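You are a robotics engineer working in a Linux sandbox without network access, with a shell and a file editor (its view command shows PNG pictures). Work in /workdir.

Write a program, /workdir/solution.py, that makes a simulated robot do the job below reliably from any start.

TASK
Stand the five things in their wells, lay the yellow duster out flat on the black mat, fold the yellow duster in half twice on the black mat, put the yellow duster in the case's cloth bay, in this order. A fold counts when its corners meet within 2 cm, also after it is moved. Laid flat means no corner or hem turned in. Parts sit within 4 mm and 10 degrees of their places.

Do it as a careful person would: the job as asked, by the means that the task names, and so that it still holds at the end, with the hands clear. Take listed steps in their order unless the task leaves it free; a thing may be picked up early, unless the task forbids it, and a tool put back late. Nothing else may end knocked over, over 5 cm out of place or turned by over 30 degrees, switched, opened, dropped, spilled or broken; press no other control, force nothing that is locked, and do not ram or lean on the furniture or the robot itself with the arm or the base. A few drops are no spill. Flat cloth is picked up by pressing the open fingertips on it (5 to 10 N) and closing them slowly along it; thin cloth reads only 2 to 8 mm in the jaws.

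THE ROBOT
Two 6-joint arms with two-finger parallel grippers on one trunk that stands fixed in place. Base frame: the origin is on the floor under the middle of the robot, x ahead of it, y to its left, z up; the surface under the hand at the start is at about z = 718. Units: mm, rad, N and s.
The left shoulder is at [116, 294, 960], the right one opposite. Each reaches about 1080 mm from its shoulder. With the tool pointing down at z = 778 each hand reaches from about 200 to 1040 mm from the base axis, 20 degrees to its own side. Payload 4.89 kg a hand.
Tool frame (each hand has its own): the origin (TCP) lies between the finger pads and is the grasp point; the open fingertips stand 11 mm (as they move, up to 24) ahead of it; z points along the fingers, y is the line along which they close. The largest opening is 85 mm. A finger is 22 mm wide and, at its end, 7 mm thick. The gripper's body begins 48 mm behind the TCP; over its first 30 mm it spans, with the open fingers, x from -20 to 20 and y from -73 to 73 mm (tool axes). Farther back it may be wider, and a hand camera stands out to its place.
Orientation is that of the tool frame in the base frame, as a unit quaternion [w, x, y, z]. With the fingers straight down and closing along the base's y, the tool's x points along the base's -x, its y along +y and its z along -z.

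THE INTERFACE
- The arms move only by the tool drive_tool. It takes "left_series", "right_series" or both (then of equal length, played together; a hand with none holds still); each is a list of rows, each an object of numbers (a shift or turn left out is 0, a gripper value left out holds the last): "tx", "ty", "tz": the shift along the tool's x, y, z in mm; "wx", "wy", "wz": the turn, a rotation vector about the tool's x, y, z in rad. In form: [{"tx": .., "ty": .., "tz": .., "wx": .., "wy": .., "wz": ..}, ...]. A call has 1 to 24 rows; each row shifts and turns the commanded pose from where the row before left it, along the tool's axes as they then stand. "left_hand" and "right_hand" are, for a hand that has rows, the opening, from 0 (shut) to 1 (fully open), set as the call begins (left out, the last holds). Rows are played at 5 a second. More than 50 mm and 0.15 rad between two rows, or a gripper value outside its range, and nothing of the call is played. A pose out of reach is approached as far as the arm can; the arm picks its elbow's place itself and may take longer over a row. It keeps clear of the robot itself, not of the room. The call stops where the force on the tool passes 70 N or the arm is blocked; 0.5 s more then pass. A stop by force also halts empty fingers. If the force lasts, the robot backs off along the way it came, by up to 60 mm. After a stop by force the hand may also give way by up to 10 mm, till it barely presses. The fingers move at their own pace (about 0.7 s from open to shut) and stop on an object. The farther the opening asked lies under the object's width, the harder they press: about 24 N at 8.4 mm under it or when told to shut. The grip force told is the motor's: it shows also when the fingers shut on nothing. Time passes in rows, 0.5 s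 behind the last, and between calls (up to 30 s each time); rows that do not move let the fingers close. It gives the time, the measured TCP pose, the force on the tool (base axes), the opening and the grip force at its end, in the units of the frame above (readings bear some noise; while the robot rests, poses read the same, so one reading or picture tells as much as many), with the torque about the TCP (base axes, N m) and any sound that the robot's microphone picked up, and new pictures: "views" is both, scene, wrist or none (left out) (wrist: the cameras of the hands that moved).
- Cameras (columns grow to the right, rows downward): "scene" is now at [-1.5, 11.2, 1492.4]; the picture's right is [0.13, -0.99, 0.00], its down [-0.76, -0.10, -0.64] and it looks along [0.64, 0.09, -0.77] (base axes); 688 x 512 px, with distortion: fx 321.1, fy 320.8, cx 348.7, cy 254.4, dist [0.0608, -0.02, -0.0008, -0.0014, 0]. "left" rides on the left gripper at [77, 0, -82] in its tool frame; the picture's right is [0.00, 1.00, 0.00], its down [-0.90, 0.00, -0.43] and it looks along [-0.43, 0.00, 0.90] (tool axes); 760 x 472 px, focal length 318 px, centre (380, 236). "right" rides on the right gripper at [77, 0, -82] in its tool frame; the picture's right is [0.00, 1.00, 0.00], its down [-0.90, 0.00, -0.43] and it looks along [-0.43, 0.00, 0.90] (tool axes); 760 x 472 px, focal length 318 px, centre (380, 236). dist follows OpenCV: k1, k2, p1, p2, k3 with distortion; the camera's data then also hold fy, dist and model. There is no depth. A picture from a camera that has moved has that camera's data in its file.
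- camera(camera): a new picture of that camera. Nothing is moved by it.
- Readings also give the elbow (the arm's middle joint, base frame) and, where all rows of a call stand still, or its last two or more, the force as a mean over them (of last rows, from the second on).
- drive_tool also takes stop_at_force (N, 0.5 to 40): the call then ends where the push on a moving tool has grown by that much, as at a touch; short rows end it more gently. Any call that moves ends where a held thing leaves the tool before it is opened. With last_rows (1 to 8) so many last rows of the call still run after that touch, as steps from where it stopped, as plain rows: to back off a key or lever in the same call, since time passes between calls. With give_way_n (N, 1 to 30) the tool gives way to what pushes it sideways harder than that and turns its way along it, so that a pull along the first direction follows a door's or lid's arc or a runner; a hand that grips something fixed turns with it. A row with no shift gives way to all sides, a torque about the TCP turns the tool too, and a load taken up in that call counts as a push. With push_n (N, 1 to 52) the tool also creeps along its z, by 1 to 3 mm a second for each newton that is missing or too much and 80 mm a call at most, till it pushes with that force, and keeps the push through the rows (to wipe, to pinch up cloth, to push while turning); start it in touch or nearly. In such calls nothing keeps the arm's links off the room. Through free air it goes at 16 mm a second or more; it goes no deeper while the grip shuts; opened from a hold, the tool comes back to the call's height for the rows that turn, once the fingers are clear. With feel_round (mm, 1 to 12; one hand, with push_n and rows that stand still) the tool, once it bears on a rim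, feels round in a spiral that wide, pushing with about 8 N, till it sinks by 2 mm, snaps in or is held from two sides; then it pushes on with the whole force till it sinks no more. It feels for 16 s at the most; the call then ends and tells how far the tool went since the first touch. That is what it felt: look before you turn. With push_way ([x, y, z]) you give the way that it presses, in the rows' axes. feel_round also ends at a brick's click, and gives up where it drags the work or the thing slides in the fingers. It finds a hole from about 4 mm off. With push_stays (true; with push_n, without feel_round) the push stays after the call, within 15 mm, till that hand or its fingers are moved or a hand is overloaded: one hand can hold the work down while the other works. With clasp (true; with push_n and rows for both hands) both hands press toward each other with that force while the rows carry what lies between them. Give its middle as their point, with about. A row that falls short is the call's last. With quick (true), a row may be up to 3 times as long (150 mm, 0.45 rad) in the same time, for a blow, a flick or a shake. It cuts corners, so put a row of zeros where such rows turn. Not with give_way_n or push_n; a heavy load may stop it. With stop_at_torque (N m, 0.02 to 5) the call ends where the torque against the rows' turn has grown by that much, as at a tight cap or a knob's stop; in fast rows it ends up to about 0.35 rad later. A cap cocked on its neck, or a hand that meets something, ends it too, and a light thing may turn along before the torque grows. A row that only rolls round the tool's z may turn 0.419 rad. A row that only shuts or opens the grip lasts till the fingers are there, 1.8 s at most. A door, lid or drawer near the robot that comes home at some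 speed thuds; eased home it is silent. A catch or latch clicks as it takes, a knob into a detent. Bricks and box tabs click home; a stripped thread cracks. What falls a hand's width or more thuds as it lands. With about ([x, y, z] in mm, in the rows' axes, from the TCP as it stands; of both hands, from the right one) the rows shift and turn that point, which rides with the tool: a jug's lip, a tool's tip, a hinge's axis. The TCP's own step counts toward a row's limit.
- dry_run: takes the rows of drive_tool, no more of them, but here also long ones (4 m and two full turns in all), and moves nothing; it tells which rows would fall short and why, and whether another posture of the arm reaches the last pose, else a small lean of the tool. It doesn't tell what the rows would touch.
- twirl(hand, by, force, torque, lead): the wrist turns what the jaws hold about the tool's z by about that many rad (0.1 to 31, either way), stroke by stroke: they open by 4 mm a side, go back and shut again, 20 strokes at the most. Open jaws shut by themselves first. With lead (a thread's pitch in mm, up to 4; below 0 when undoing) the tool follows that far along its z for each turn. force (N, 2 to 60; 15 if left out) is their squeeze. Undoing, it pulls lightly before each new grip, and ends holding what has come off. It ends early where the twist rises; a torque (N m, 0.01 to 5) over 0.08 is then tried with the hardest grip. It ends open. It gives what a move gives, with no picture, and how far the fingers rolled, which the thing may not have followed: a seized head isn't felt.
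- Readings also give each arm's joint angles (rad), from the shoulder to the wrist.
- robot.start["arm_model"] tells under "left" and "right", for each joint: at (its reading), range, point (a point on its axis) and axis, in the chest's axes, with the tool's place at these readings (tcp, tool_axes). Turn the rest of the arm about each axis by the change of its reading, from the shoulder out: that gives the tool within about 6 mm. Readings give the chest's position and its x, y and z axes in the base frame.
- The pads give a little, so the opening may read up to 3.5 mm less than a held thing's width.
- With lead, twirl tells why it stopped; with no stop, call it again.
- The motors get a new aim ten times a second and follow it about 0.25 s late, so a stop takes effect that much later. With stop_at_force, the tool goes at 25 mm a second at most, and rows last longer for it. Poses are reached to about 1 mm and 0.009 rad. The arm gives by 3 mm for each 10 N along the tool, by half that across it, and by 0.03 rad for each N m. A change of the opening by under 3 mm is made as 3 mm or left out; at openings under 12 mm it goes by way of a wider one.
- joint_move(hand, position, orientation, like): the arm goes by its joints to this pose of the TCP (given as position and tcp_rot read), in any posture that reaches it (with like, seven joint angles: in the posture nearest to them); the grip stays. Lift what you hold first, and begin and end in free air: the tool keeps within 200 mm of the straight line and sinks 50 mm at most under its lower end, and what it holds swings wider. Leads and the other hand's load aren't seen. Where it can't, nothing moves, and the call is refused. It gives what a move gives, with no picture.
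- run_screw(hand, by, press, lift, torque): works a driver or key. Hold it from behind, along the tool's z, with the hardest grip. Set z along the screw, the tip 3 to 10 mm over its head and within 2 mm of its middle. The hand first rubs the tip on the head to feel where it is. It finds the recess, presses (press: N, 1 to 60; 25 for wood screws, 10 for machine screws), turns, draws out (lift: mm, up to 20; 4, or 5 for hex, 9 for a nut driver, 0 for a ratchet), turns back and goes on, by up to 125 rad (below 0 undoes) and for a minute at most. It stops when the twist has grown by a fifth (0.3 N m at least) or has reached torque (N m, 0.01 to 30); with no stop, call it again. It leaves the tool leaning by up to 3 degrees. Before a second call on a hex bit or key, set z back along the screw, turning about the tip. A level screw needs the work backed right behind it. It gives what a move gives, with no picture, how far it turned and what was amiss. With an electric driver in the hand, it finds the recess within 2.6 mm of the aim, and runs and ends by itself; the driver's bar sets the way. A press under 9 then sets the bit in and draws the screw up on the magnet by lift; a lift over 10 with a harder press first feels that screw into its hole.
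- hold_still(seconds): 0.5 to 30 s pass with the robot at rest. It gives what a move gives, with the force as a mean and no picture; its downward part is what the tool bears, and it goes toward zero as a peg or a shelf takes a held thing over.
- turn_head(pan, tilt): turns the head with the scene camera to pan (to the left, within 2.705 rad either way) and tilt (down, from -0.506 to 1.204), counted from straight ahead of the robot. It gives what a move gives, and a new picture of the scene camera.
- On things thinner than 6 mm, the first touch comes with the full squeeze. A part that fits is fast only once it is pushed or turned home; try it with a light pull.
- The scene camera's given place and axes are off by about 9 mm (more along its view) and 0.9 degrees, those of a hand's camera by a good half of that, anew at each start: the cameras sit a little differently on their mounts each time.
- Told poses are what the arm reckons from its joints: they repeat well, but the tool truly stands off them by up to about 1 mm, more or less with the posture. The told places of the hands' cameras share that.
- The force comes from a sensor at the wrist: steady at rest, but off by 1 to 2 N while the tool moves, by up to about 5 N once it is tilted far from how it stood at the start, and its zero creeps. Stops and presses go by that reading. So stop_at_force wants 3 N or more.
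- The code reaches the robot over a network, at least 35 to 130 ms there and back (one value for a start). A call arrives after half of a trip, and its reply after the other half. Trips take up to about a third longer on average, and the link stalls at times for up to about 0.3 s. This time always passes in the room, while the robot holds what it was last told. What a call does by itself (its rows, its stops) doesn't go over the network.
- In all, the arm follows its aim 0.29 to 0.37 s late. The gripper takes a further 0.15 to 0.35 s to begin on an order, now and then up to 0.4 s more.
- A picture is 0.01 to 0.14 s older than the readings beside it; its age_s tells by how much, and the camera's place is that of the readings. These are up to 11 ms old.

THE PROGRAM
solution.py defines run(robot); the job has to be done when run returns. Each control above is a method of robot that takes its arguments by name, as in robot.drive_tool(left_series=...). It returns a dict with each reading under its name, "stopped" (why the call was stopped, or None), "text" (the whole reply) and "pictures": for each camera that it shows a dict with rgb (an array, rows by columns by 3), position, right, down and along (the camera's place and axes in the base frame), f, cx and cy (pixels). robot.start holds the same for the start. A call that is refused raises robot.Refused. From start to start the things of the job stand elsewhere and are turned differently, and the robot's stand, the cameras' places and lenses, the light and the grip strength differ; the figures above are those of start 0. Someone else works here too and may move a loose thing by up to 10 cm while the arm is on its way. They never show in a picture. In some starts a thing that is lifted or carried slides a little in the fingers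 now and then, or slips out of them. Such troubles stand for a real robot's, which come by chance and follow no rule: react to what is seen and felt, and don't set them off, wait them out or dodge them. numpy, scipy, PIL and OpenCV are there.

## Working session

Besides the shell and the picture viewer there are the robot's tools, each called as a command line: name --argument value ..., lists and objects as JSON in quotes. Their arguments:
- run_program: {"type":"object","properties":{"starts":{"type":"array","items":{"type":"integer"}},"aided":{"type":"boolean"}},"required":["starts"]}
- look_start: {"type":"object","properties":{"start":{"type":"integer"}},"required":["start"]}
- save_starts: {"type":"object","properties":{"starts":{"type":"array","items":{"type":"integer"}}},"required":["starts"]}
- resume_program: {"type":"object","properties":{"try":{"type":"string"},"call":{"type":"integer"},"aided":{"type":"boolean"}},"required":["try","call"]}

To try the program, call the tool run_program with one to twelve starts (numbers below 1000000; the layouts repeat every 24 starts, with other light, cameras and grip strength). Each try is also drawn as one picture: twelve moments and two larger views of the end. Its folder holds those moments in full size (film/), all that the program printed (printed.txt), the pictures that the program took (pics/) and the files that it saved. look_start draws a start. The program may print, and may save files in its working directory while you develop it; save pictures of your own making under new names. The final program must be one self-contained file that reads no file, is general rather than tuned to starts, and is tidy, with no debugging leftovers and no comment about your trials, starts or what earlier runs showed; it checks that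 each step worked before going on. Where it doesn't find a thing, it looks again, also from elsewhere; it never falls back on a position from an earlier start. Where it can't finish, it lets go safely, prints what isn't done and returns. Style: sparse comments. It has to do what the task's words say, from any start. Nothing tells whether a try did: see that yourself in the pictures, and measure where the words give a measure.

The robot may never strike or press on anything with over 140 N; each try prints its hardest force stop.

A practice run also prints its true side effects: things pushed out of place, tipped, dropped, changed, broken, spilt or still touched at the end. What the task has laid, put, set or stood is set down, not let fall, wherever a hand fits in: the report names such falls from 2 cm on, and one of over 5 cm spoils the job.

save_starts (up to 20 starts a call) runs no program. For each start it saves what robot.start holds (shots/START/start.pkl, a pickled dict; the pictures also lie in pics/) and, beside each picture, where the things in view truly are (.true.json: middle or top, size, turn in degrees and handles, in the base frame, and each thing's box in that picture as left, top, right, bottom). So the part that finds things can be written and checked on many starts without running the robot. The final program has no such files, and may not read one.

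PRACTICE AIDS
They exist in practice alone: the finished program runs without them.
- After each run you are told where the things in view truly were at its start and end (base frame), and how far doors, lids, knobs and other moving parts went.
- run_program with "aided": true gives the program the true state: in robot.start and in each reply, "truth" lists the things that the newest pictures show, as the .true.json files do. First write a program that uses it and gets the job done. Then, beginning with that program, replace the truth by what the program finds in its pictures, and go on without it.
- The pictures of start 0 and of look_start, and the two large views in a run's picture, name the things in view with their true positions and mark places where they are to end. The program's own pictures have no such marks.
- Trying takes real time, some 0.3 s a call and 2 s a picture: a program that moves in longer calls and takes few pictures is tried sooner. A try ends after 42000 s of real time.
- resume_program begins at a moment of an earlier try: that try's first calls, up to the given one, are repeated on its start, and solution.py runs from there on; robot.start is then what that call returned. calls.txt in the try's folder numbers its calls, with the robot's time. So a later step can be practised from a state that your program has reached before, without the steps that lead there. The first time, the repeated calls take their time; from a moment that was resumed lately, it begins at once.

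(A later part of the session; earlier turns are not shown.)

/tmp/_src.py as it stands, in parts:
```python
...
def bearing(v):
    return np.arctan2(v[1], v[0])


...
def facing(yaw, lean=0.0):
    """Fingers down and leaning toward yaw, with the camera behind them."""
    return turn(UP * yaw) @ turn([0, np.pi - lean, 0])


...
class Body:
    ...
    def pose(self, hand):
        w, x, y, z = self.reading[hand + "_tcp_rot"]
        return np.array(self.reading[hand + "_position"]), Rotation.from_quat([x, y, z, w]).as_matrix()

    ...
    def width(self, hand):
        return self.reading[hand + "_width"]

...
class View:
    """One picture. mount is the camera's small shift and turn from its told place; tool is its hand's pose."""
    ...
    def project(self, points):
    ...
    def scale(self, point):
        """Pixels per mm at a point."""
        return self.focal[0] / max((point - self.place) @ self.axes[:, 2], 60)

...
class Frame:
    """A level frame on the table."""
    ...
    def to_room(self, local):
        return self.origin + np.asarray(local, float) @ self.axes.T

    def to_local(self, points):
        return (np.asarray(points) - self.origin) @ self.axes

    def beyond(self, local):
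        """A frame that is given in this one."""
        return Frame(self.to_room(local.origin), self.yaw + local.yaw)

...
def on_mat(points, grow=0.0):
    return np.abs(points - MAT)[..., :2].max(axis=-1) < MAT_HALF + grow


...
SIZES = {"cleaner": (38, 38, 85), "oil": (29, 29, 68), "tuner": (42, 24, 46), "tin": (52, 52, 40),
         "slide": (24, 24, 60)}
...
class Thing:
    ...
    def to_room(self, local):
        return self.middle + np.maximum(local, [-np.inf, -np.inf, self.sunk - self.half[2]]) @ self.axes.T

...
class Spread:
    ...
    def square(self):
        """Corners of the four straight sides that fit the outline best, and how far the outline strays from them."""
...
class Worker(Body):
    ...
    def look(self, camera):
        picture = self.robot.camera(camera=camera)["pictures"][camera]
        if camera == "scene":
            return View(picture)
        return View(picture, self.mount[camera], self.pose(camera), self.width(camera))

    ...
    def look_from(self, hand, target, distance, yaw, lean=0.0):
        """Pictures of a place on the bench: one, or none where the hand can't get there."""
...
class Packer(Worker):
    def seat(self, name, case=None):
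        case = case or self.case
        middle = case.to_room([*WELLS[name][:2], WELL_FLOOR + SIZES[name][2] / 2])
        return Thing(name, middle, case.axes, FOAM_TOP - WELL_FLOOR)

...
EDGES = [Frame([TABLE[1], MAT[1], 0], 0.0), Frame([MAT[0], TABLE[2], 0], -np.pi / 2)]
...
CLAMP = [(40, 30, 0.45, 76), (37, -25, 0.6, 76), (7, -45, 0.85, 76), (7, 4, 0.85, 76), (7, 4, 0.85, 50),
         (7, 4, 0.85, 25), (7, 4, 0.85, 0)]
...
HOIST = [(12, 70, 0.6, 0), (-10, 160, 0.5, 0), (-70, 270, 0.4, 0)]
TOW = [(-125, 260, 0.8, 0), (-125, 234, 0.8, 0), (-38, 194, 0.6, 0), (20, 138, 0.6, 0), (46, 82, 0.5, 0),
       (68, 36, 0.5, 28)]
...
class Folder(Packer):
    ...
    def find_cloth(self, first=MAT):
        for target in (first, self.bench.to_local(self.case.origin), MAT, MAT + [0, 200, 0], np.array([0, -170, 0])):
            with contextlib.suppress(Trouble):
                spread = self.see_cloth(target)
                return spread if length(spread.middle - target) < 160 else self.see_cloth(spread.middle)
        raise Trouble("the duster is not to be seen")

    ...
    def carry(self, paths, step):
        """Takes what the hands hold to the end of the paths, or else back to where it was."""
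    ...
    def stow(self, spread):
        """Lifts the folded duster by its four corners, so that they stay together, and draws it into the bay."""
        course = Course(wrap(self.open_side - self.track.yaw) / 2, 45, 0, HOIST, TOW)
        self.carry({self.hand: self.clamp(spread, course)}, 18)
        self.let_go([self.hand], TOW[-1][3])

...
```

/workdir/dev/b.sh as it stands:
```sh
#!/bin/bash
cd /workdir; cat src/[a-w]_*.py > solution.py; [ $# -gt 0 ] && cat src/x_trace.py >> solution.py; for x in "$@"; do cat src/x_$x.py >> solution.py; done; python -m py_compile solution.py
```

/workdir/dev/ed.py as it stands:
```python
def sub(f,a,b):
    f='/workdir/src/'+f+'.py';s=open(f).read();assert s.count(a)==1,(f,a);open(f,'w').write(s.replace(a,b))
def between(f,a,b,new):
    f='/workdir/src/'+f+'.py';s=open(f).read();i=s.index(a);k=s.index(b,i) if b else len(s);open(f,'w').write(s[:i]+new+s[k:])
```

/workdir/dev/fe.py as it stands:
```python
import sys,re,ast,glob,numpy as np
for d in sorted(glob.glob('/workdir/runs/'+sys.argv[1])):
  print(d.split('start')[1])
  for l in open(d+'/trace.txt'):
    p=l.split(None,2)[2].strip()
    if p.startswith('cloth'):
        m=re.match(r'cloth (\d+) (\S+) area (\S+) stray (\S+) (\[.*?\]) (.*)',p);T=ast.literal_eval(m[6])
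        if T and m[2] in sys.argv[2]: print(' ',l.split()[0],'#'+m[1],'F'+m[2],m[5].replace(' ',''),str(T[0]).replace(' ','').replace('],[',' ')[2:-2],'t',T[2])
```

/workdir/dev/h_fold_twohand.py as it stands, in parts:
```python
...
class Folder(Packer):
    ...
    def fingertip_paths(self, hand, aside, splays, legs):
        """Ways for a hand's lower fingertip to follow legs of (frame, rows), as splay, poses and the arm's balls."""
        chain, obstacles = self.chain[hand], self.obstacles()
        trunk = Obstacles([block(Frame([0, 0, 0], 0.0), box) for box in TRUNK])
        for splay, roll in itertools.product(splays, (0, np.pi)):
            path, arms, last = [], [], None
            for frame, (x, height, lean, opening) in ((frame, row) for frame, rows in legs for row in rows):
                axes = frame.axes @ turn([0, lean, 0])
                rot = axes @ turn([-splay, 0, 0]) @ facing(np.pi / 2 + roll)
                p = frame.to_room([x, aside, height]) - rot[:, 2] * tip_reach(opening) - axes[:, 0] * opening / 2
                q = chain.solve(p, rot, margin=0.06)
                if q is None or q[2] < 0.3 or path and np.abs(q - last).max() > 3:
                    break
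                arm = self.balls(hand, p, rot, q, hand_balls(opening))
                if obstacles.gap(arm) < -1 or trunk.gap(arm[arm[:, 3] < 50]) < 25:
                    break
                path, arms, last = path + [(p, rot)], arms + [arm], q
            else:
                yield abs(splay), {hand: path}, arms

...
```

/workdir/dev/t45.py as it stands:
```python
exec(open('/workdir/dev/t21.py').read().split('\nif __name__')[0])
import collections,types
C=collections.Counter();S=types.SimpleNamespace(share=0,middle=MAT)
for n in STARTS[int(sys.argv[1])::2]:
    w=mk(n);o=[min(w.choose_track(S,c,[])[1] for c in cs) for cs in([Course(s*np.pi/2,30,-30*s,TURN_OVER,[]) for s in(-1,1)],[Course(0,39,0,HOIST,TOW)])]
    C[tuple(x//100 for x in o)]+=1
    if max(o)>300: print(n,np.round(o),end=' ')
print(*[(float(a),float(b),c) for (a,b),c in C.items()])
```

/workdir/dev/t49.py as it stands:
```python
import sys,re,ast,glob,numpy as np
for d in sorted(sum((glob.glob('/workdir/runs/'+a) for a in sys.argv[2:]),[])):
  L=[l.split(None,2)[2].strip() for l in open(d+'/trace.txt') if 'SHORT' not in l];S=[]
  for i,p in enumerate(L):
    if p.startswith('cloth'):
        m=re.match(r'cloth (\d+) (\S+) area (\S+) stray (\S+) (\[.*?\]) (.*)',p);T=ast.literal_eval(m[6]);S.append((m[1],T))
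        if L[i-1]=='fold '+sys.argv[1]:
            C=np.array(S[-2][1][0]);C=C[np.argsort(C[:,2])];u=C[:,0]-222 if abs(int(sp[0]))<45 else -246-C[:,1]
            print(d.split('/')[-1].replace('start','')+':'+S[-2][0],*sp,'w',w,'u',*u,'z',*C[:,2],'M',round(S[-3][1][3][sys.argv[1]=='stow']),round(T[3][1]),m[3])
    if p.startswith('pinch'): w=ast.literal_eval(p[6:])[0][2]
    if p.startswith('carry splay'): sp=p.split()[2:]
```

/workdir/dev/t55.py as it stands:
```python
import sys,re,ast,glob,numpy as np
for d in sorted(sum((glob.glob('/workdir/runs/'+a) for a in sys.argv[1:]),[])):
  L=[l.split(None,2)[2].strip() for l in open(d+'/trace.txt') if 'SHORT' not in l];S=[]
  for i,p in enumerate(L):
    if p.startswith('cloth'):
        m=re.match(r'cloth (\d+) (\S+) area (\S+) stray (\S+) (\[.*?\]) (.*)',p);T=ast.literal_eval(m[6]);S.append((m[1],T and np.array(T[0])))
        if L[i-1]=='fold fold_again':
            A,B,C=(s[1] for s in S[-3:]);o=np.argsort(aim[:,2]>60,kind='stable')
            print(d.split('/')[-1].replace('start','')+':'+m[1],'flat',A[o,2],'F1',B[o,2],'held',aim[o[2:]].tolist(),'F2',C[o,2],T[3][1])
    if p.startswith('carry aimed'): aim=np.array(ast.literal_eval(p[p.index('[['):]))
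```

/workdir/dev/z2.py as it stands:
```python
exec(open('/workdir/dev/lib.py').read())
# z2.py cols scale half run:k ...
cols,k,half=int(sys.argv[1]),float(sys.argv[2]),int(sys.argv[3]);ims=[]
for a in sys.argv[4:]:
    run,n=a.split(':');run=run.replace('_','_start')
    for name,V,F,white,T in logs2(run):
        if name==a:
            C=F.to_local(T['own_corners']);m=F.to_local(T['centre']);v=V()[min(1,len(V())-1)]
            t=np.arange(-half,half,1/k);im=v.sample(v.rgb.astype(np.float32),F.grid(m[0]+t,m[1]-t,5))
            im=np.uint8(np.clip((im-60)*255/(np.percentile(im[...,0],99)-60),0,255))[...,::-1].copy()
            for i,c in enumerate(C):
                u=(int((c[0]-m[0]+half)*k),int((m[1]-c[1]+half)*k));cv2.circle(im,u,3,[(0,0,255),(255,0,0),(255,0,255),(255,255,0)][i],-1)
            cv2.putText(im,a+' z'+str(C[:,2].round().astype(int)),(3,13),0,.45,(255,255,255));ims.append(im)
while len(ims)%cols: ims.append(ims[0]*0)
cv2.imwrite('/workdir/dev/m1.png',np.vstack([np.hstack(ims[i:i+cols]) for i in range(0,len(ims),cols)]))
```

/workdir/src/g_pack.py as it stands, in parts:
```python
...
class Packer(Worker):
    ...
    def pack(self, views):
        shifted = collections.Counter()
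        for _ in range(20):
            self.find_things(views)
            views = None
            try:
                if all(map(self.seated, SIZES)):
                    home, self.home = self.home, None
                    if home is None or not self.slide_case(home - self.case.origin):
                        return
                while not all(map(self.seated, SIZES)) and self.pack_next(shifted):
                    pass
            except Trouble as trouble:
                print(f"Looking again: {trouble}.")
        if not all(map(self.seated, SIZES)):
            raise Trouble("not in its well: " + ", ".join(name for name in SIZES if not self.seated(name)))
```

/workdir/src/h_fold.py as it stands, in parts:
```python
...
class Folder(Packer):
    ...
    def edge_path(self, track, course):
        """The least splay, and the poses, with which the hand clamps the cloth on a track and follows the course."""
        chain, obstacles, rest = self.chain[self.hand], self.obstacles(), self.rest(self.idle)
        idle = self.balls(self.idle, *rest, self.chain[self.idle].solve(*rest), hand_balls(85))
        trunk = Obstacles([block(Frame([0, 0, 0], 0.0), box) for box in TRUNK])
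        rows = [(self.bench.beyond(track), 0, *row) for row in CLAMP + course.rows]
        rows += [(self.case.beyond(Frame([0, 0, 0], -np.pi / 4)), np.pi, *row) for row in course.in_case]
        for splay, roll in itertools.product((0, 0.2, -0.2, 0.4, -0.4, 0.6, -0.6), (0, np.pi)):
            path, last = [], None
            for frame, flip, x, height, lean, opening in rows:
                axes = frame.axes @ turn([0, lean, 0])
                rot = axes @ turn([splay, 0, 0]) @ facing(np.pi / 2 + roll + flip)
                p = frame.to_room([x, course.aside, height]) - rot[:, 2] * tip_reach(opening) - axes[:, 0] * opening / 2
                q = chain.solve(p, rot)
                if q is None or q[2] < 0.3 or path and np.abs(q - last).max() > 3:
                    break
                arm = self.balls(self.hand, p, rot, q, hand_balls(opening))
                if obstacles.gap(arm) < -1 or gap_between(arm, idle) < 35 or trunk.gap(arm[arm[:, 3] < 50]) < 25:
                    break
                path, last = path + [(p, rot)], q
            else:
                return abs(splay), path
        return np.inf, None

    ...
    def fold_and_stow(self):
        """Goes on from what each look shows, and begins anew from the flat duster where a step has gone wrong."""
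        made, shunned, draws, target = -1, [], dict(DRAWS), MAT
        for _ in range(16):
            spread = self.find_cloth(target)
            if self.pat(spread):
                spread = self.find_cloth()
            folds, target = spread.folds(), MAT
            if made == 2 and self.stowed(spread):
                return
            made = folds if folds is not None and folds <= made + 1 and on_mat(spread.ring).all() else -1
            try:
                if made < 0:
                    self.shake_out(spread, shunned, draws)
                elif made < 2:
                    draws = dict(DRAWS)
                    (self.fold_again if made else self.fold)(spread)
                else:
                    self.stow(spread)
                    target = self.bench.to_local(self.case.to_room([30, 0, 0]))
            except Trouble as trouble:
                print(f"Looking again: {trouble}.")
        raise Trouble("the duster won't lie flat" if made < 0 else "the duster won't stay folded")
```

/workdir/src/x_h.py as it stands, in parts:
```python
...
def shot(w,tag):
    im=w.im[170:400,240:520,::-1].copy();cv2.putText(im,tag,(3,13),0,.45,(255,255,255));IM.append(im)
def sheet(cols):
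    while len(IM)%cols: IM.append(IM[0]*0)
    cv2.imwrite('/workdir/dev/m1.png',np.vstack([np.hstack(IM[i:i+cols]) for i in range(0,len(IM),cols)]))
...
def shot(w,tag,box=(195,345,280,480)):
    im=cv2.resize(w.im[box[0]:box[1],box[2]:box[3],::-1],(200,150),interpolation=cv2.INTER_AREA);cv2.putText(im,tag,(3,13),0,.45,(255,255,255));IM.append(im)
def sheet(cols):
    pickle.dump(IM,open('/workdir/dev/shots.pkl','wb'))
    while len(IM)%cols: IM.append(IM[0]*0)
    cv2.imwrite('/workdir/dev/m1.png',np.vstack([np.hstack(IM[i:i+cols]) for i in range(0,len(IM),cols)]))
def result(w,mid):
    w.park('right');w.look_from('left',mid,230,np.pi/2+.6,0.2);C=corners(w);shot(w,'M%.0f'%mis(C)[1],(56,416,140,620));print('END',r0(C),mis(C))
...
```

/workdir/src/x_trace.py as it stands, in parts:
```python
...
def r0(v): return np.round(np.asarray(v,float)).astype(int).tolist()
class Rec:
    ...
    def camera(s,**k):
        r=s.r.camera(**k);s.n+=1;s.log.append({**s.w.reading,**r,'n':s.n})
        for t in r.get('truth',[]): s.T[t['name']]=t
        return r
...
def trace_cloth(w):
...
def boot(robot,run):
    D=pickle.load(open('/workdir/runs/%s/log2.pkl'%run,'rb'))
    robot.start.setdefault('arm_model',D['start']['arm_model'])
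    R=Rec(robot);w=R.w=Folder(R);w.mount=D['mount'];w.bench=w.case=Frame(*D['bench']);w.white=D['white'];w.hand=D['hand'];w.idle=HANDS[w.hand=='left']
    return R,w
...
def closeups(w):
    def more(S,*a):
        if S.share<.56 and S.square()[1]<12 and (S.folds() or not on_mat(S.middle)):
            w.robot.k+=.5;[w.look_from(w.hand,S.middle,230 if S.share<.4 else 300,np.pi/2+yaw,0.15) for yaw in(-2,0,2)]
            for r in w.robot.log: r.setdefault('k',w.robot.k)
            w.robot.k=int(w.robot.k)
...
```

```bash
cd /workdir && sed -i 's/np.abs(q - last).max() > 3:/np.abs(q - last).max() > 2.9:/' src/h_fold.py && dev/b.sh all
```

```text
(no output)
```

run_program --starts '[4012,4015,4016,4017,4018,4019]' --aided true

```text
start 4012: the program ran to its end; ended at 951 s after 415 calls; force stops 0; side effects: none; picture: runs/089_start4012/film.png
truly, at the start (base frame, mm): brass slide middle [769.0, 485.0, 748.0], turned 16.0 degrees; fret paste tin middle [891.0, 628.0, 746.0], turned 125.0 degrees; pocket tuner middle [707.0, 350.0, 753.0], turned -118.0 degrees; gloss cleaner bottle middle [925.0, 526.0, 772.0], turned -94.0 degrees; string oil bottle middle [857.0, 479.0, 764.0], turned -64.0 degrees; yellow duster middle [692.0, 31.0, 738.0], its own corners [[641.0, -49.0, 719.0], [704.0, 20.0, 719.0], [793.0, 80.0, 719.0], [696.0, -49.0, 719.0]], 27% lying open; case's cloth bay top [910.0, 259.0, 735.0], turned -130.0 degrees
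truly, at the end (base frame, mm): brass slide middle [994.0, 379.0, 772.0], turned -144.0 degrees; fret paste tin middle [1038.0, 434.0, 762.0], turned -6.0 degrees; pocket tuner middle [968.0, 452.0, 765.0], turned -130.0 degrees; gloss cleaner bottle middle [1099.0, 386.0, 784.0], turned -93.0 degrees; string oil bottle middle [1054.0, 332.0, 776.0], turned -89.0 degrees; yellow duster middle [904.0, 260.0, 743.0], its own corners [[804.0, 247.0, 745.0], [808.0, 255.0, 743.0], [814.0, 253.0, 744.0], [801.0, 252.0, 736.0]], 24% lying open; black mat top [652.0, -1.0, 718.0], turned 50.0 degrees; case's cloth bay top [910.0, 259.0, 735.0], turned -130.0 degrees
truly, parts that move: cassette winder crank turns from 0 (shut) to 360 (open) degrees: -0 at the start, -0 to -0 on the way, -0 at the end
Looking again: the slide slipped from the fingers.
Done: the five things stand in their wells and the duster lies folded in its bay.

start 4015: the program ran to its end; ended at 1264 s after 528 calls; force stops 0; side effects: none; picture: runs/089_start4015/film.png
truly, at the start (base frame, mm): brass slide middle [944.0, 596.0, 747.0], turned -49.0 degrees; fret paste tin middle [898.0, 520.0, 749.0], turned -7.0 degrees; pocket tuner middle [983.0, 537.0, 740.0], turned -78.0 degrees; gloss cleaner bottle middle [744.0, 409.0, 772.0], turned 110.0 degrees; string oil bottle middle [711.0, 250.0, 763.0], turned -127.0 degrees; yellow duster middle [624.0, 10.0, 735.0], its own corners [[560.0, -54.0, 718.0], [627.0, 29.0, 718.0], [729.0, 54.0, 718.0], [630.0, -83.0, 719.0]], 29% lying open; black mat top [593.0, -24.0, 717.0], turned 45.0 degrees; case's cloth bay top [876.0, 209.0, 734.0], turned -135.0 degrees; coiled lead middle [863.0, -305.0, 1277.0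], turned -135.0 degrees
truly, at the end (base frame, mm): brass slide middle [971.0, 320.0, 771.0], turned -130.0 degrees; fret paste tin middle [1021.0, 369.0, 761.0], turned -17.0 degrees; pocket tuner middle [953.0, 395.0, 764.0], turned -135.0 degrees; gloss cleaner bottle middle [1076.0, 316.0, 784.0], turned 90.0 degrees; string oil bottle middle [1026.0, 266.0, 775.0], turned -87.0 degrees; yellow duster middle [571.0, -117.0, 722.0], its own corners [[570.0, -14.0, 738.0], [586.0, -73.0, 737.0], [572.0, -15.0, 718.0], [571.0, -12.0, 719.0]], 25% lying open; black mat top [593.0, -24.0, 717.0], turned 45.0 degrees; case's cloth bay top [876.0, 209.0, 734.0], turned -135.0 degrees; coiled lead middle [869.0, -439.0, 1127.0], turned -45.0 degrees
truly, parts that move: cassette winder crank turns from 0 (shut) to 360 (open) degrees: -0 at the start, -0 to -0 on the way, -0 at the end
Stopped: the duster won't lie flat. Not done: flatten, fold and stow the duster.

start 4016: the program ran to its end; ended at 956 s after 409 calls; force stops 0; side effects: none; picture: runs/089_start4016/film.png
truly, at the start (base frame, mm): brass slide middle [916.0, 573.0, 744.0], turned 122.0 degrees; fret paste tin middle [745.0, 400.0, 746.0], turned -136.0 degrees; pocket tuner middle [822.0, 425.0, 749.0], turned 30.0 degrees; gloss cleaner bottle middle [898.0, 470.0, 768.0], turned 37.0 degrees; string oil bottle middle [625.0, 233.0, 760.0], turned -177.0 degrees; yellow duster middle [650.0, -35.0, 732.0], its own corners [[575.0, -93.0, 715.0], [655.0, -34.0, 718.0], [780.0, 25.0, 715.0], [629.0, -103.0, 715.0]], 30% lying open; black mat top [618.0, -60.0, 714.0], turned 50.0 degrees; case's cloth bay top [880.0, 196.0, 731.0], turned -130.0 degrees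; care case job board middle [881.0, 287.0, 720.0], turned -130.0 degrees; hand microphone middle [819.0, 694.0, 768.0], turned 53.0 degrees
truly, at the end (base frame, mm): brass slide middle [965.0, 313.0, 768.0], turned 67.0 degrees; fret paste tin middle [1011.0, 368.0, 758.0], turned -146.0 degrees; pocket tuner middle [940.0, 387.0, 761.0], turned 50.0 degrees; gloss cleaner bottle middle [1071.0, 320.0, 780.0], turned 36.0 degrees; string oil bottle middle [1025.0, 266.0, 772.0], turned -176.0 degrees; yellow duster middle [870.0, 194.0, 742.0], its own corners [[769.0, 195.0, 732.0], [802.0, 186.0, 752.0], [780.0, 184.0, 735.0], [774.0, 188.0, 733.0]], 22% lying open; black mat top [618.0, -60.0, 714.0], turned 50.0 degrees; case's cloth bay top [880.0, 196.0, 731.0], turned -130.0 degrees
truly, parts that move: cassette winder crank turns from 0 (shut) to 360 (open) degrees: -0 at the start, -0 to -0 on the way, -0 at the end
Done: the five things stand in their wells and the duster lies folded in its bay.

start 4017: the program ran to its end; ended at 603 s after 285 calls; force stops 0; side effects: none; picture: runs/089_start4017/film.png
truly, at the start (base frame, mm): brass slide middle [736.0, 505.0, 770.0], turned -48.0 degrees; fret paste tin middle [958.0, 671.0, 748.0], turned 134.0 degrees; pocket tuner middle [695.0, 440.0, 763.0], turned -158.0 degrees; gloss cleaner bottle middle [593.0, 404.0, 771.0], turned 106.0 degrees; string oil bottle middle [811.0, 482.0, 774.0], turned 139.0 degrees; yellow duster middle [654.0, 95.0, 746.0], its own corners [[581.0, 72.0, 729.0], [646.0, 124.0, 733.0], [777.0, 127.0, 729.0], [638.0, 14.0, 730.0]], 32% lying open; black mat top [595.0, 69.0, 728.0], turned 48.0 degrees; case's cloth bay top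 [864.0, 318.0, 745.0], turned -132.0 degrees
truly, at the end (base frame, mm): brass slide middle [953.0, 434.0, 782.0], turned -68.0 degrees; fret paste tin middle [1000.0, 486.0, 772.0], turned 114.0 degrees; pocket tuner middle [930.0, 508.0, 775.0], turned -132.0 degrees; gloss cleaner bottle middle [1058.0, 436.0, 795.0], turned 85.0 degrees; string oil bottle middle [1012.0, 384.0, 786.0], turned -179.0 degrees; yellow duster middle [861.0, 320.0, 753.0], its own corners [[770.0, 310.0, 753.0], [778.0, 311.0, 756.0], [763.0, 306.0, 746.0], [763.0, 304.0, 748.0]], 23% lying open; black mat top [595.0, 69.0, 728.0], turned 48.0 degrees; case's cloth bay top [864.0, 318.0, 745.0], turned -132.0 degrees
truly, parts that move: cassette winder crank turns from 0 (shut) to 360 (open) degrees: -0 at the start, -0 to -0 on the way, -0 at the end
Done: the five things stand in their wells and the duster lies folded in its bay.

start 4018: the program ran to its end; ended at 1292 s after 541 calls; force stops 0; side effects: none; picture: runs/089_start4018/film.png
truly, at the start (base frame, mm): brass slide middle [765.0, 715.0, 740.0], turned 44.0 degrees; fret paste tin middle [813.0, 643.0, 760.0], turned 38.0 degrees; pocket tuner middle [628.0, 481.0, 763.0], turned 93.0 degrees; gloss cleaner bottle middle [727.0, 578.0, 783.0], turned 2.0 degrees; string oil bottle middle [720.0, 648.0, 762.0], turned 136.0 degrees; yellow duster middle [525.0, 134.0, 744.0], its own corners [[462.0, 72.0, 729.0], [514.0, 156.0, 729.0], [643.0, 200.0, 729.0], [519.0, 49.0, 729.0]], 28% lying open; black mat top [530.0, 151.0, 728.0], turned 44.0 degrees; case's cloth bay top [814.0, 383.0, 745.0], turned -136.0 degrees; coiled lead middle [799.0, -131.0, 1288.0], turned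 -136.0 degrees; coiled lead middle [805.0, -265.0, 1138.0], turned -46.0 degrees; care case job board middle [823.0, 473.0, 734.0], turned -136.0 degrees
truly, at the end (base frame, mm): brass slide middle [911.0, 494.0, 782.0], turned 138.0 degrees; fret paste tin middle [962.0, 544.0, 772.0], turned 56.0 degrees; pocket tuner middle [894.0, 570.0, 775.0], turned 44.0 degrees; gloss cleaner bottle middle [1017.0, 490.0, 795.0], turned -70.0 degrees; string oil bottle middle [966.0, 441.0, 786.0], turned 115.0 degrees; yellow duster middle [549.0, 162.0, 732.0], its own corners [[600.0, 170.0, 732.0], [517.0, -41.0, 745.0], [338.0, 172.0, 730.0], [577.0, 375.0, 729.0]], 84% lying open; black mat top [530.0, 151.0, 728.0], turned 44.0 degrees; case's cloth bay top [815.0, 385.0, 745.0], turned -136.0 degrees; coiled lead middle [805.0, -265.0, 1138.0], turned -46.0 degrees
Looking again: the tuner was missed.
Stopped: the duster won't lie flat. Not done: flatten, fold and stow the duster.

start 4019: the program ran to its end; ended at 646 s after 285 calls; force stops 0; side effects: none; picture: runs/089_start4019/film.png
truly, at the start (base frame, mm): brass slide middle [749.0, 698.0, 759.0], turned 139.0 degrees; fret paste tin middle [741.0, 602.0, 761.0], turned -162.0 degrees; pocket tuner middle [574.0, 479.0, 764.0], turned -37.0 degrees; gloss cleaner bottle middle [692.0, 657.0, 772.0], turned -143.0 degrees; string oil bottle middle [813.0, 781.0, 756.0], turned 9.0 degrees; yellow duster middle [584.0, 224.0, 746.0], its own corners [[509.0, 204.0, 730.0], [591.0, 231.0, 736.0], [735.0, 244.0, 730.0], [543.0, 126.0, 730.0]], 32% lying open; black mat top [519.0, 198.0, 729.0], turned 42.0 degrees; case's cloth bay top [813.0, 418.0, 746.0],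 turned -138.0 degrees; coiled lead middle [777.0, -229.0, 1140.0], turned -48.0 degrees; coiled lead middle [777.0, -95.0, 1290.0], turned -138.0 degrees; care case job board middle [826.0, 508.0, 735.0], turned -138.0 degrees
truly, at the end (base frame, mm): brass slide middle [912.0, 525.0, 783.0], turned 119.0 degrees; fret paste tin middle [965.0, 572.0, 773.0], turned 127.0 degrees; pocket tuner middle [897.0, 601.0, 776.0], turned -138.0 degrees; gloss cleaner bottle middle [1017.0, 517.0, 796.0], turned -163.0 degrees; string oil bottle middle [967.0, 469.0, 787.0], turned -166.0 degrees; yellow duster middle [787.0, 409.0, 752.0], its own corners [[688.0, 430.0, 747.0], [685.0, 413.0, 747.0], [700.0, 423.0, 758.0], [691.0, 421.0, 757.0]], 26% lying open; black mat top [519.0, 198.0, 729.0], turned 42.0 degrees; case's cloth bay top [813.0, 418.0, 746.0], turned -138.0 degrees; coiled lead middle [777.0, -229.0, 1140.0], turned -48.0 degrees
truly, parts that move: cassette winder crank turns from 0 (shut) to 360 (open) degrees: -0 at the start, -0 to -0 on the way, -0 at the end
Done: the five things stand in their wells and the duster lies folded in its bay.
```

```bash
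cd /workdir; dev/ct.sh '089_*'; echo; python dev/t49.py stow '089*'; python dev/t55.py '089*'; python dev/fe.py '089_*' 2
```

```text
089_start4012:  #1:28 <2.6>N #2:54 <3.5,2.6>S #3:54 <2.6>W #4:55 <2.6>N #5:61 <2.6,2.6>S #6:87FN s13 z1 <1.9,2.6>N #7:99F0 s4 z9 <2.6,2.6>FOLD #8:51F1 s4 M10 #9:44FN s3 M10 <2.6> aim-3.5AGAIN #10:26F2 s8 M12 #11:23 <4.5>STOW #12:23FN s6 M15 end t951/1678
089_start4015:  #1:29 <2.4>N #2:42 <2.4,2.4>S #3:92 <2.4,2.4>S #4:99F0 s5 z7 <2.7,2.4>FOLD #5:51F1 s3 M6 #6:44FN s2 M5 <2.7> aim-1.5AGAIN #7:26F2 s4 M11 #8:22 <5.1>STOW #9:24FN s16 M31 <2.4>N #10:38 <2.4,3.2>S #11:37 <5.9,4.1>S #12:37 <3.5,4.3>W #13:35 <2.4>W #14:56 <2.4,2.4>S #15:62FN s12 M235 <2.4,2.4>S #16:99FN s10 z19PAT3 #17:100F0 s4 z15 <2.7,2.7>FOLD #18:51F1 s5 M5 {484 STOP row 3 (left hand): the held thing left the tool; the comman [-1.0} #19:44FN s5 M9 <3.2> aim6.5AGAIN #20:26FN s5 M64 <4.1>N end t1264/2421
089_start4016:  #1:31 <2.9>N #2:31 <2.3>N #3:40 <2.3>W #4:48 <2.0,2.0>S #5:76 <2.3,2.3>S #6:97FN s11 z15PAT1 #7:98F0 s6 z12 <2.9,2.9>FOLD #8:53FN s27 M53 <2.3,2.3>S #9:99F0 s5 z12PAT1 #10:99F0 s5 z11 <2.9,2.3>FOLD #11:51F1 s4 M14 #12:44FN s4 M35 <2.9> aim-2.5AGAIN #13:26F2 s4 M18 #14:22 <4.3>STOW #15:22FN s11 M40 end t956/1849
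089_start4017:  #1:34 <2.3>N #2:53 <2.3,2.3>S #3:98F0 s7 z7 <2.9,2.3>FOLD #4:51F1 s3 M6 #5:44FN s2 M9 <2.9> aim-0.5AGAIN #6:26F2 s3 M11 #7:23 <4.9>STOW #8:22FN s6 M19 end t603/1185
089_start4018:  #1:29 <2.4>N #2:42 <2.8,2.4>S #3:42 <3.6,2.0>N #4:41 <2.4>W #5:57 <2.4,2.4>N #6:75 <2.4,2.4>S #7:98F0 s8 z7 <3.2,2.8>FOLD #8:51F1 s5 M10 {334 SHORT left hand out of reach, approached as far as the arm can: row 8 } #9:44FN s4 M14 <4.4> aim-6.5AGAIN #10:26F2 s7 M14 {374 STOP row 3 (left hand): the held thing left the tool; the comman [-0.5} #11:23 <5.6>STOW #12:18FN s16 M26 <3.6>W #13:22 #14:18 <4.0>N #15:24 #16:20FN s13 M32 <3.2>N #17:26 <3.6,1.6>S #18:25 <0.0>N #19:25 <2.8>N #20:52 <2.4,2.4>W end t1292/2355
089_start4019:  #1:32 <2.2,2.2>N #2:59 <2.2,2.2>S #3:99F0 s3 z1 <3.3,3.0>FOLD #4:50F1 s3 M8 #5:44FN s2 M6 <3.3> aim-0.5AGAIN #6:26F2 s4 M19 #7:22 <5.2>STOW #8:25F2 s9 M21 end t646/1246
089_4012:11 0 0 w 4.5 u 35 35 36 33 z -10 -7 -5 6 M 12 15 0.235
089_4015:8 0 -11 w 5.1 u 32 37 44 40 z -15 -9 -7 -1 M 11 31 0.240
089_4016:14 -1 0 w 4.3 u 33 40 40 43 z -24 -13 -11 4 M 18 40 0.222
089_4017:7 1 0 w 4.9 u 27 34 42 38 z -23 -19 -6 -4 M 11 19 0.221
089_4018:11 -1 -11 w 5.6 u 28 30 37 37 z -6 -3 2 11 M 14 26 0.187
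089_4019:7 -91 0 w 5.2 u 40 37 41 33 z -18 -14 -5 2 M 19 21 0.250
089_4012:10 flat [ 2  1 10  1] F1 [  2   1  -4 -14] held [[-37, -72, 142], [-31, -64, 141]] F2 [ 2  1  1 12] 12.3
089_4015:7 flat [1 5 1 2] F1 [  1   5 -15 -12] held [[-9, -48, 137], [-22, -61, 140]] F2 [ 1  4 11  7] 10.8
089_4015:20 flat [1 2 1 1] F1 [  1   2 -13 -21] held [[-30, -68, 148], [-31, -11, 114]] F2 [ 1  2 21 24] 64.3
089_4016:13 flat [ 0 11  0 11] F1 [  0  11 -18  17] held [[-12, -55, 135], [-61, -74, 139]] F2 [ 0  6 18  7] 18.0
089_4017:6 flat [1 0 1 1] F1 [  1   0 -19 -11] held [[-56, -72, 140], [-58, -76, 144]] F2 [ 2  0 10  9] 10.7
089_4018:10 flat [2 4 8 3] F1 [  2   5  -8 -22] held [[-45, 74, 146], [-17, 61, 142]] F2 [ 2  4  6 13] 14.1
089_4019:6 flat [1 3 3 1] F1 [  2   3 -16 -16] held [[-26, 68, 147], [-23, 68, 140]] F2 [ 2  3  6 11] 19.4
4012
  353 #10 F2 [167,160,162,159] -5,-55,1 0,-61,2 -3,-57,1 -1,-54,12 t 20
4015
  237 #7 F2 [165,162,164,157] -1,-35,1 -3,-38,11 -8,-39,7 -1,-38,4 t 22
4016
  347 #13 F2 [162,161,162,159] 3,-60,18 3,-60,0 3,-62,6 4,-62,7 t 18
4017
  226 #6 F2 [165,160,162,158] 2,-59,2 4,-58,0 1,-56,10 -2,-59,9 t 14
4018
  360 #10 F2 [163,167,159,161] -6,-9,6 -2,-13,13 -4,-21,2 0,-22,4 t 23
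4019
  228 #6 F2 [161,164,158,158] -5,-24,6 -7,-38,11 -5,-21,2 -3,-27,3 t 22
  277 #8 F2 [154,160,156,158] -281,-60,18 -267,-49,18 -285,-47,29 -277,-51,28 t 46
```

```bash
cd /workdir && python dev/z2.py 6 0.95 110 089_4012:10.5 089_4015:7.5 089_4016:13.5 089_4017:6.5 089_4018:10.5 089_4019:6.5 089_4012:12.5 089_4015:9 089_4016:15.5 089_4017:8.5 089_4018:12 089_4019:8.5
```

```text
(no output)
```

View /workdir/dev/m1.png

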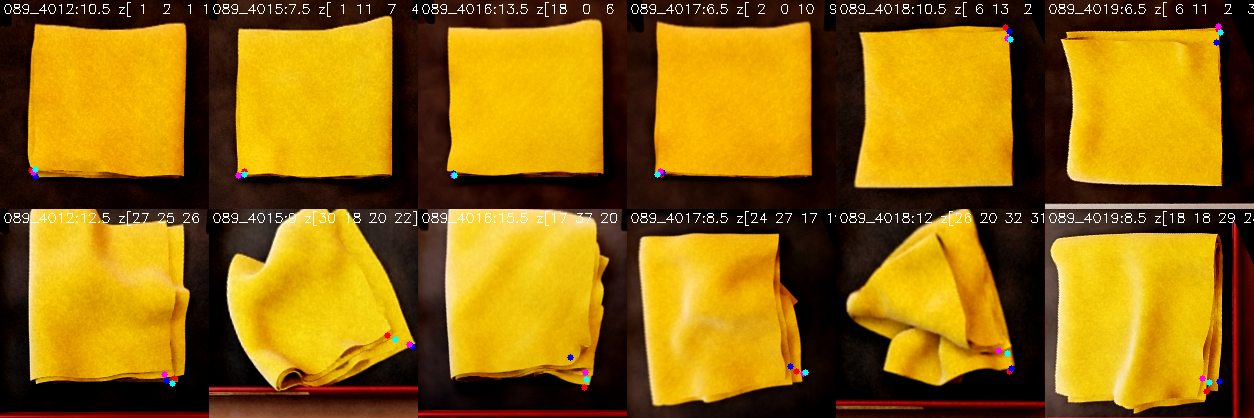

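```bash
cd /workdir && python - <<'E'
exec(open('dev/ed.py').read())
sub('h_fold','''        rows = [(self.bench.beyond(track), 0, *row) for row in CLAMP + course.rows]
        rows += [(self.case.beyond(Frame([0, 0, 0], -np.pi / 4)), np.pi, *row) for row in course.in_case]
''','''        rows = [(self.bench.beyond(track), *row) for row in CLAMP + course.rows]
        rows += [(self.case.beyond(Frame([0, 0, 0], DIAGONAL)), *row) for row in course.in_case]
''')
sub('h_fold','for frame, flip, x, height','for frame, x, height')
sub('h_fold','facing(np.pi / 2 + roll + flip)','facing(np.pi / 2 + roll)')
sub('h_fold','\nTOW = [','\nDIAGONAL = -np.pi / 4\nTOW = [')
import pickle
D=pickle.load(open('runs/089_start4017/log2.pkl','rb'))
print([t for t in D['log'][-1]['truth'] if 'duster' in t['name']])
E
cat > src/x_g.py <<'E'
def side_view(w,tag):
    im=w.robot.camera(camera='right')['pictures']['right'];v=View(im,w.mount['right'],w.pose('right'),w.width('right'))
    T=w.robot.T['yellow duster'];c=v.project(np.array(T['centre']));h=int(170*v.scale(np.array(T['centre'])))
    w.im=cv2.getRectSubPix(v.rgb.copy(),(2*h,int(1.5*h)),tuple(map(float,c)));shot(w,tag,(0,999,0,999))
    F=w.case.beyond(Frame([0,0,0],DIAGONAL));print(tag,r0(F.to_local(T['centre'])),end=' ')
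def run(robot):
    run,steps=job();R,w=boot(robot,run);trace_cloth(w);w.things={n:w.seat(n) for n in SIZES}
    w.track=EDGES[steps[0]];w.open_side=np.radians(steps[1]);globals().update(steps[2]);carry=w.carry
    def stepwise(P,step):
        P=P['left'];pan=bearing(w.bench.to_room([60,0,0]));R.turn_head(pan=float(pan),tilt=.65)
        for i,row in enumerate(HOIST+TOW):
            carry({'left':P[i:i+2]},step)
            if i in steps[3]:
                v=w.look('scene');T=R.T['yellow duster'];c=v.project(np.array(T['centre']));h=int(180*v.scale(np.array(T['centre'])))
                w.im=cv2.resize(cv2.getRectSubPix(v.rgb.copy(),(2*h,int(1.5*h)),tuple(map(float,c))),(200,150),interpolation=cv2.INTER_CUBIC);shot(w,str(row[:2]),(0,999,0,999))
                F=w.case.beyond(Frame([0,0,0],DIAGONAL)) if i>=len(HOIST) else w.bench.beyond(w.track);print(row[:2],r0(F.to_local(T['centre'])),end=' ')
    w.carry=stepwise
    try: w.stow(w.find_cloth());result(w,np.array([0,0,20.]))
    except Trouble as e: print(e)
    sheet(6);print(''.join(l.split(None,2)[2] for l in open('trace.txt') if 'carry [' not in l and ' cloth ' not in l).replace(', ',','))
E
grep -n "fold fold$\|carry splay" runs/089_start401[579]/trace.txt
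```

```text
[{'name': 'yellow duster', 'centre': [861.0, 320.0, 753.0], 'corners': [[846.0, 420.0, 746.0], [763.0, 306.0, 746.0], [885.0, 225.0, 746.0], [971.0, 325.0, 746.0]], 'top_z': 772.0, 'own_corners': [[770.0, 310.0, 753.0], [778.0, 311.0, 756.0], [763.0, 306.0, 746.0], [763.0, 304.0, 748.0]], 'lies_open': 0.23}]
runs/089_start4015/trace.txt:47:176 t428/857 fold fold
runs/089_start4015/trace.txt:51:221 t519/974 carry splay 0 -11
runs/089_start4015/trace.txt:59:273 t626/1220 carry splay 0 -11
runs/089_start4015/trace.txt:96:457 t1120/2224 fold fold
runs/089_start4015/trace.txt:101:502 t1210/2325 carry splay 0 -11
runs/089_start4017/trace.txt:50:165 t363/684 fold fold
runs/089_start4017/trace.txt:54:210 t450/811 carry splay -1 0
runs/089_start4017/trace.txt:62:262 t552/1036 carry splay 1 0
runs/089_start4019/trace.txt:44:163 t391/722 fold fold
runs/089_start4019/trace.txt:48:212 t495/873 carry splay -90 11
runs/089_start4019/trace.txt:56:264 t600/1117 carry splay -91 0
```

```bash
cd /workdir && python - <<'E'
exec(open('dev/ed.py').read())
between('h_fold','DIAGONAL = ','\n# facing is','''DIAGONAL = -3 * np.pi / 4
TOW = [(-140, 255, 0.6, 0), (-105, 205, 0.6, 0), (-25, 165, 0.6, 0), (32, 118, 0.6, 0), (62, 68, 0.5, 0),
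       (79, 27, 0.45, 28)]
''')
E
grep -n -A6 "^DIAG" src/h_fold.py; cd dev; sed -i 's/30,-30\*s/30,-13*s/; s/0,39,0/0,45,0/' t45.py; (python t45.py 0 > /tmp/a0 &  python t45.py 1 > /tmp/a1; wait); tail -n 5 /tmp/a0 /tmp/a1 | cut -c1-1500; cd ..; rm -f dev/shots.pkl; dev/b.sh h g; echo "089_start4017 (0,-90,{},(0,1,2,3,4,5,6,7,8))" > dev/which; python dev/mock.py 089_start4017 252 2>&1 | tail -n 3
```

```text
24:DIAGONAL = -3 * np.pi / 4
25-TOW = [(-140, 255, 0.6, 0), (-105, 205, 0.6, 0), (-25, 165, 0.6, 0), (32, 118, 0.6, 0), (62, 68, 0.5, 0),
26-       (79, 27, 0.45, 28)]
27-
28-# facing is the angle from the open side to the end or corner that is clamped, aside the clamp's way from its middle.
29-Course = collections.namedtuple("Course", "facing overhang aside rows in_case")
30-
==> /tmp/a0 <==
6 [ 5. inf] 8 [ 0. inf] 12 [ 5. inf] 44 [126.  inf] 68 [126.  inf] 1004 [126.  inf] 2004 [ 5. inf] 2012 [126.  inf] 2022 [ 5. inf] 2024 [ 0. inf] 2028 [ 0. inf] (0.0, 1.0, 23) (0.0, 0.0, 10) (0.0, nan, 1) (0.0, nan, 1) (0.0, nan, 1) (1.0, nan, 1) (1.0, nan, 1) (1.0, nan, 1) (0.0, nan, 1) (1.0, nan, 1) (0.0, nan, 1) (0.0, nan, 1) (0.0, nan, 1)

==> /tmp/a1 <==
5 [188.  inf] 7 [42. inf] 116 [126.  inf] 2023 [42. inf] (0.0, 0.0, 21) (1.0, nan, 1) (0.0, nan, 1) (0.0, 1.0, 19) (1.0, nan, 1) (0.0, nan, 1)
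    return _nx.concatenate(arrs, 0, dtype=dtype, casting=casting)
           ~~~~~~~~~~~~~~~^^^^^^^^^^^^^^^^^^^^^^^^^^^^^^^^^^^^^^^
ValueError: need at least one array to concatenate
/workdir/dev/t45.py:6: RuntimeWarning: invalid value encountered in scalar floor_divide
  C[tuple(x//100 for x in o)]+=1
/workdir/dev/t45.py:6: RuntimeWarning: invalid value encountered in scalar floor_divide
  C[tuple(x//100 for x in o)]+=1
```

```bash
cd /workdir && sed -i 's/^DIAGONAL = .*/DIAGONAL = -np.pi \/ 4/' src/h_fold.py; dev/b.sh h g; python dev/mock.py 089_start4017 226 2>&1 | tail -n 8 | cut -c1-300; grep -n "cloth 7" runs/089_start4017/trace.txt | cut -c1-60; cat dev/which
```

```text
    ~~~~~^^^
  File "/workdir/solution.py", line 2052, in sheet
    cv2.imwrite('/workdir/dev/m1.png',np.vstack([np.hstack(IM[i:i+cols]) for i in range(0,len(IM),cols)]))
                                      ~~~~~~~~~^^^^^^^^^^^^^^^^^^^^^^^^^^^^^^^^^^^^^^^^^^^^^^^^^^^^^^^^^^
    return _nx.concatenate(arrs, 0, dtype=dtype, casting=casting)
           ~~~~~~~~~~~~~~~^^^^^^^^^^^^^^^^^^^^^^^^^^^^^^^^^^^^^^^
ValueError: need at least one array to concatenate
60:254 t536/1000 cloth 7 None area 0.233 stray 19.0 [175, 14
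089_start4017 (0,-90,{},(0,1,2,3,4,5,6,7,8))
```

resume_program --try "089_start4017" --call 226 --aided true

```text
start 4017: the program ran to its end; ended at 584 s after 64 calls; force stops 0; side effects: none; picture: runs/090_start4017/film.png
truly, at the start (base frame, mm): brass slide middle [736.0, 505.0, 770.0], turned -48.0 degrees; fret paste tin middle [958.0, 671.0, 748.0], turned 134.0 degrees; pocket tuner middle [695.0, 440.0, 763.0], turned -158.0 degrees; gloss cleaner bottle middle [593.0, 404.0, 771.0], turned 106.0 degrees; string oil bottle middle [811.0, 482.0, 774.0], turned 139.0 degrees; yellow duster middle [654.0, 95.0, 746.0], its own corners [[581.0, 72.0, 729.0], [646.0, 124.0, 733.0], [777.0, 127.0, 729.0], [638.0, 14.0, 730.0]], 32% lying open; black mat top [595.0, 69.0, 728.0], turned 48.0 degrees; case's cloth bay top [864.0, 318.0, 745.0], turned -132.0 degrees
truly, at the end (base frame, mm): brass slide middle [953.0, 434.0, 782.0], turned -68.0 degrees; fret paste tin middle [1000.0, 486.0, 772.0], turned 114.0 degrees; pocket tuner middle [930.0, 508.0, 775.0], turned -132.0 degrees; gloss cleaner bottle middle [1058.0, 436.0, 795.0], turned 85.0 degrees; string oil bottle middle [1012.0, 384.0, 786.0], turned -179.0 degrees; yellow duster middle [853.0, 320.0, 749.0], its own corners [[751.0, 313.0, 748.0], [750.0, 312.0, 746.0], [754.0, 312.0, 755.0], [749.0, 314.0, 753.0]], 26% lying open; black mat top [595.0, 69.0, 728.0], turned 48.0 degrees; case's cloth bay top [864.0, 318.0, 745.0], turned -132.0 degrees; care case job board middle [868.0, 409.0, 734.0], turned -132.0 degrees; care case middle [911.0, 370.0, 756.0], turned -132.0 degrees
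089_start4017 (0,-90,{},(0,1,2,3,4,5,6,7,8))
(12, 70) [-31, -1, 22] (-10, 160) [-18, 0, 91] (-70, 270) [-74, 1, 201] (-140, 255) [-148, -1, 184] (-105, 205) [-114, 0, 136] (-25, 165) [-39, 0, 97] (32, 118) [-4, 0, 61] (62, 68) [12, 0, 31] (79, 27) [10, 0, 22] END [[81, -80, 19], [83, -80, 17], [80, -77, 26], [82, -82, 24]] [5.7, 9.8]
pinch [('l',[247,24,23],4.9)]
carry splay 0 0
fold stow
```

View /workdir/dev/m1.png

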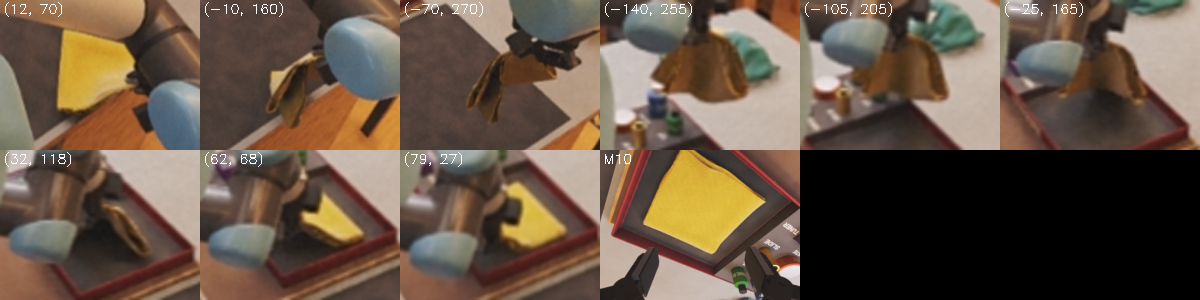

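```bash
cd /workdir && python - <<'E'
exec(open('dev/ed.py').read())
between('h_fold','DIAGONAL = ','\n# facing is','''DIAGONAL = -np.pi / 4
TOW = [(-135, 255, 0.6, 0), (-120, 212, 0.6, 0), (-42, 165, 0.6, 0), (12, 118, 0.6, 0), (48, 68, 0.5, 0),
       (77, 27, 0.45, 28)]
''')
sub('h_fold','for _ in range(16):','for _ in range(20):')
sub('x_trace',"for yaw in(-2,0,2)]\n","for yaw in(-2,0,2)*bool(on_mat(S.middle))*(S.share<.4)]\n            if not on_mat(S.middle): c=max(S.square()[0],key=lambda c:c[0]-c[1]);[w.look_from(w.hand,c+[-15,15,20],170,np.radians(yaw),.42) for yaw in(90,135,180)]\n")
E
dev/b.sh all
```

```text
(no output)
```

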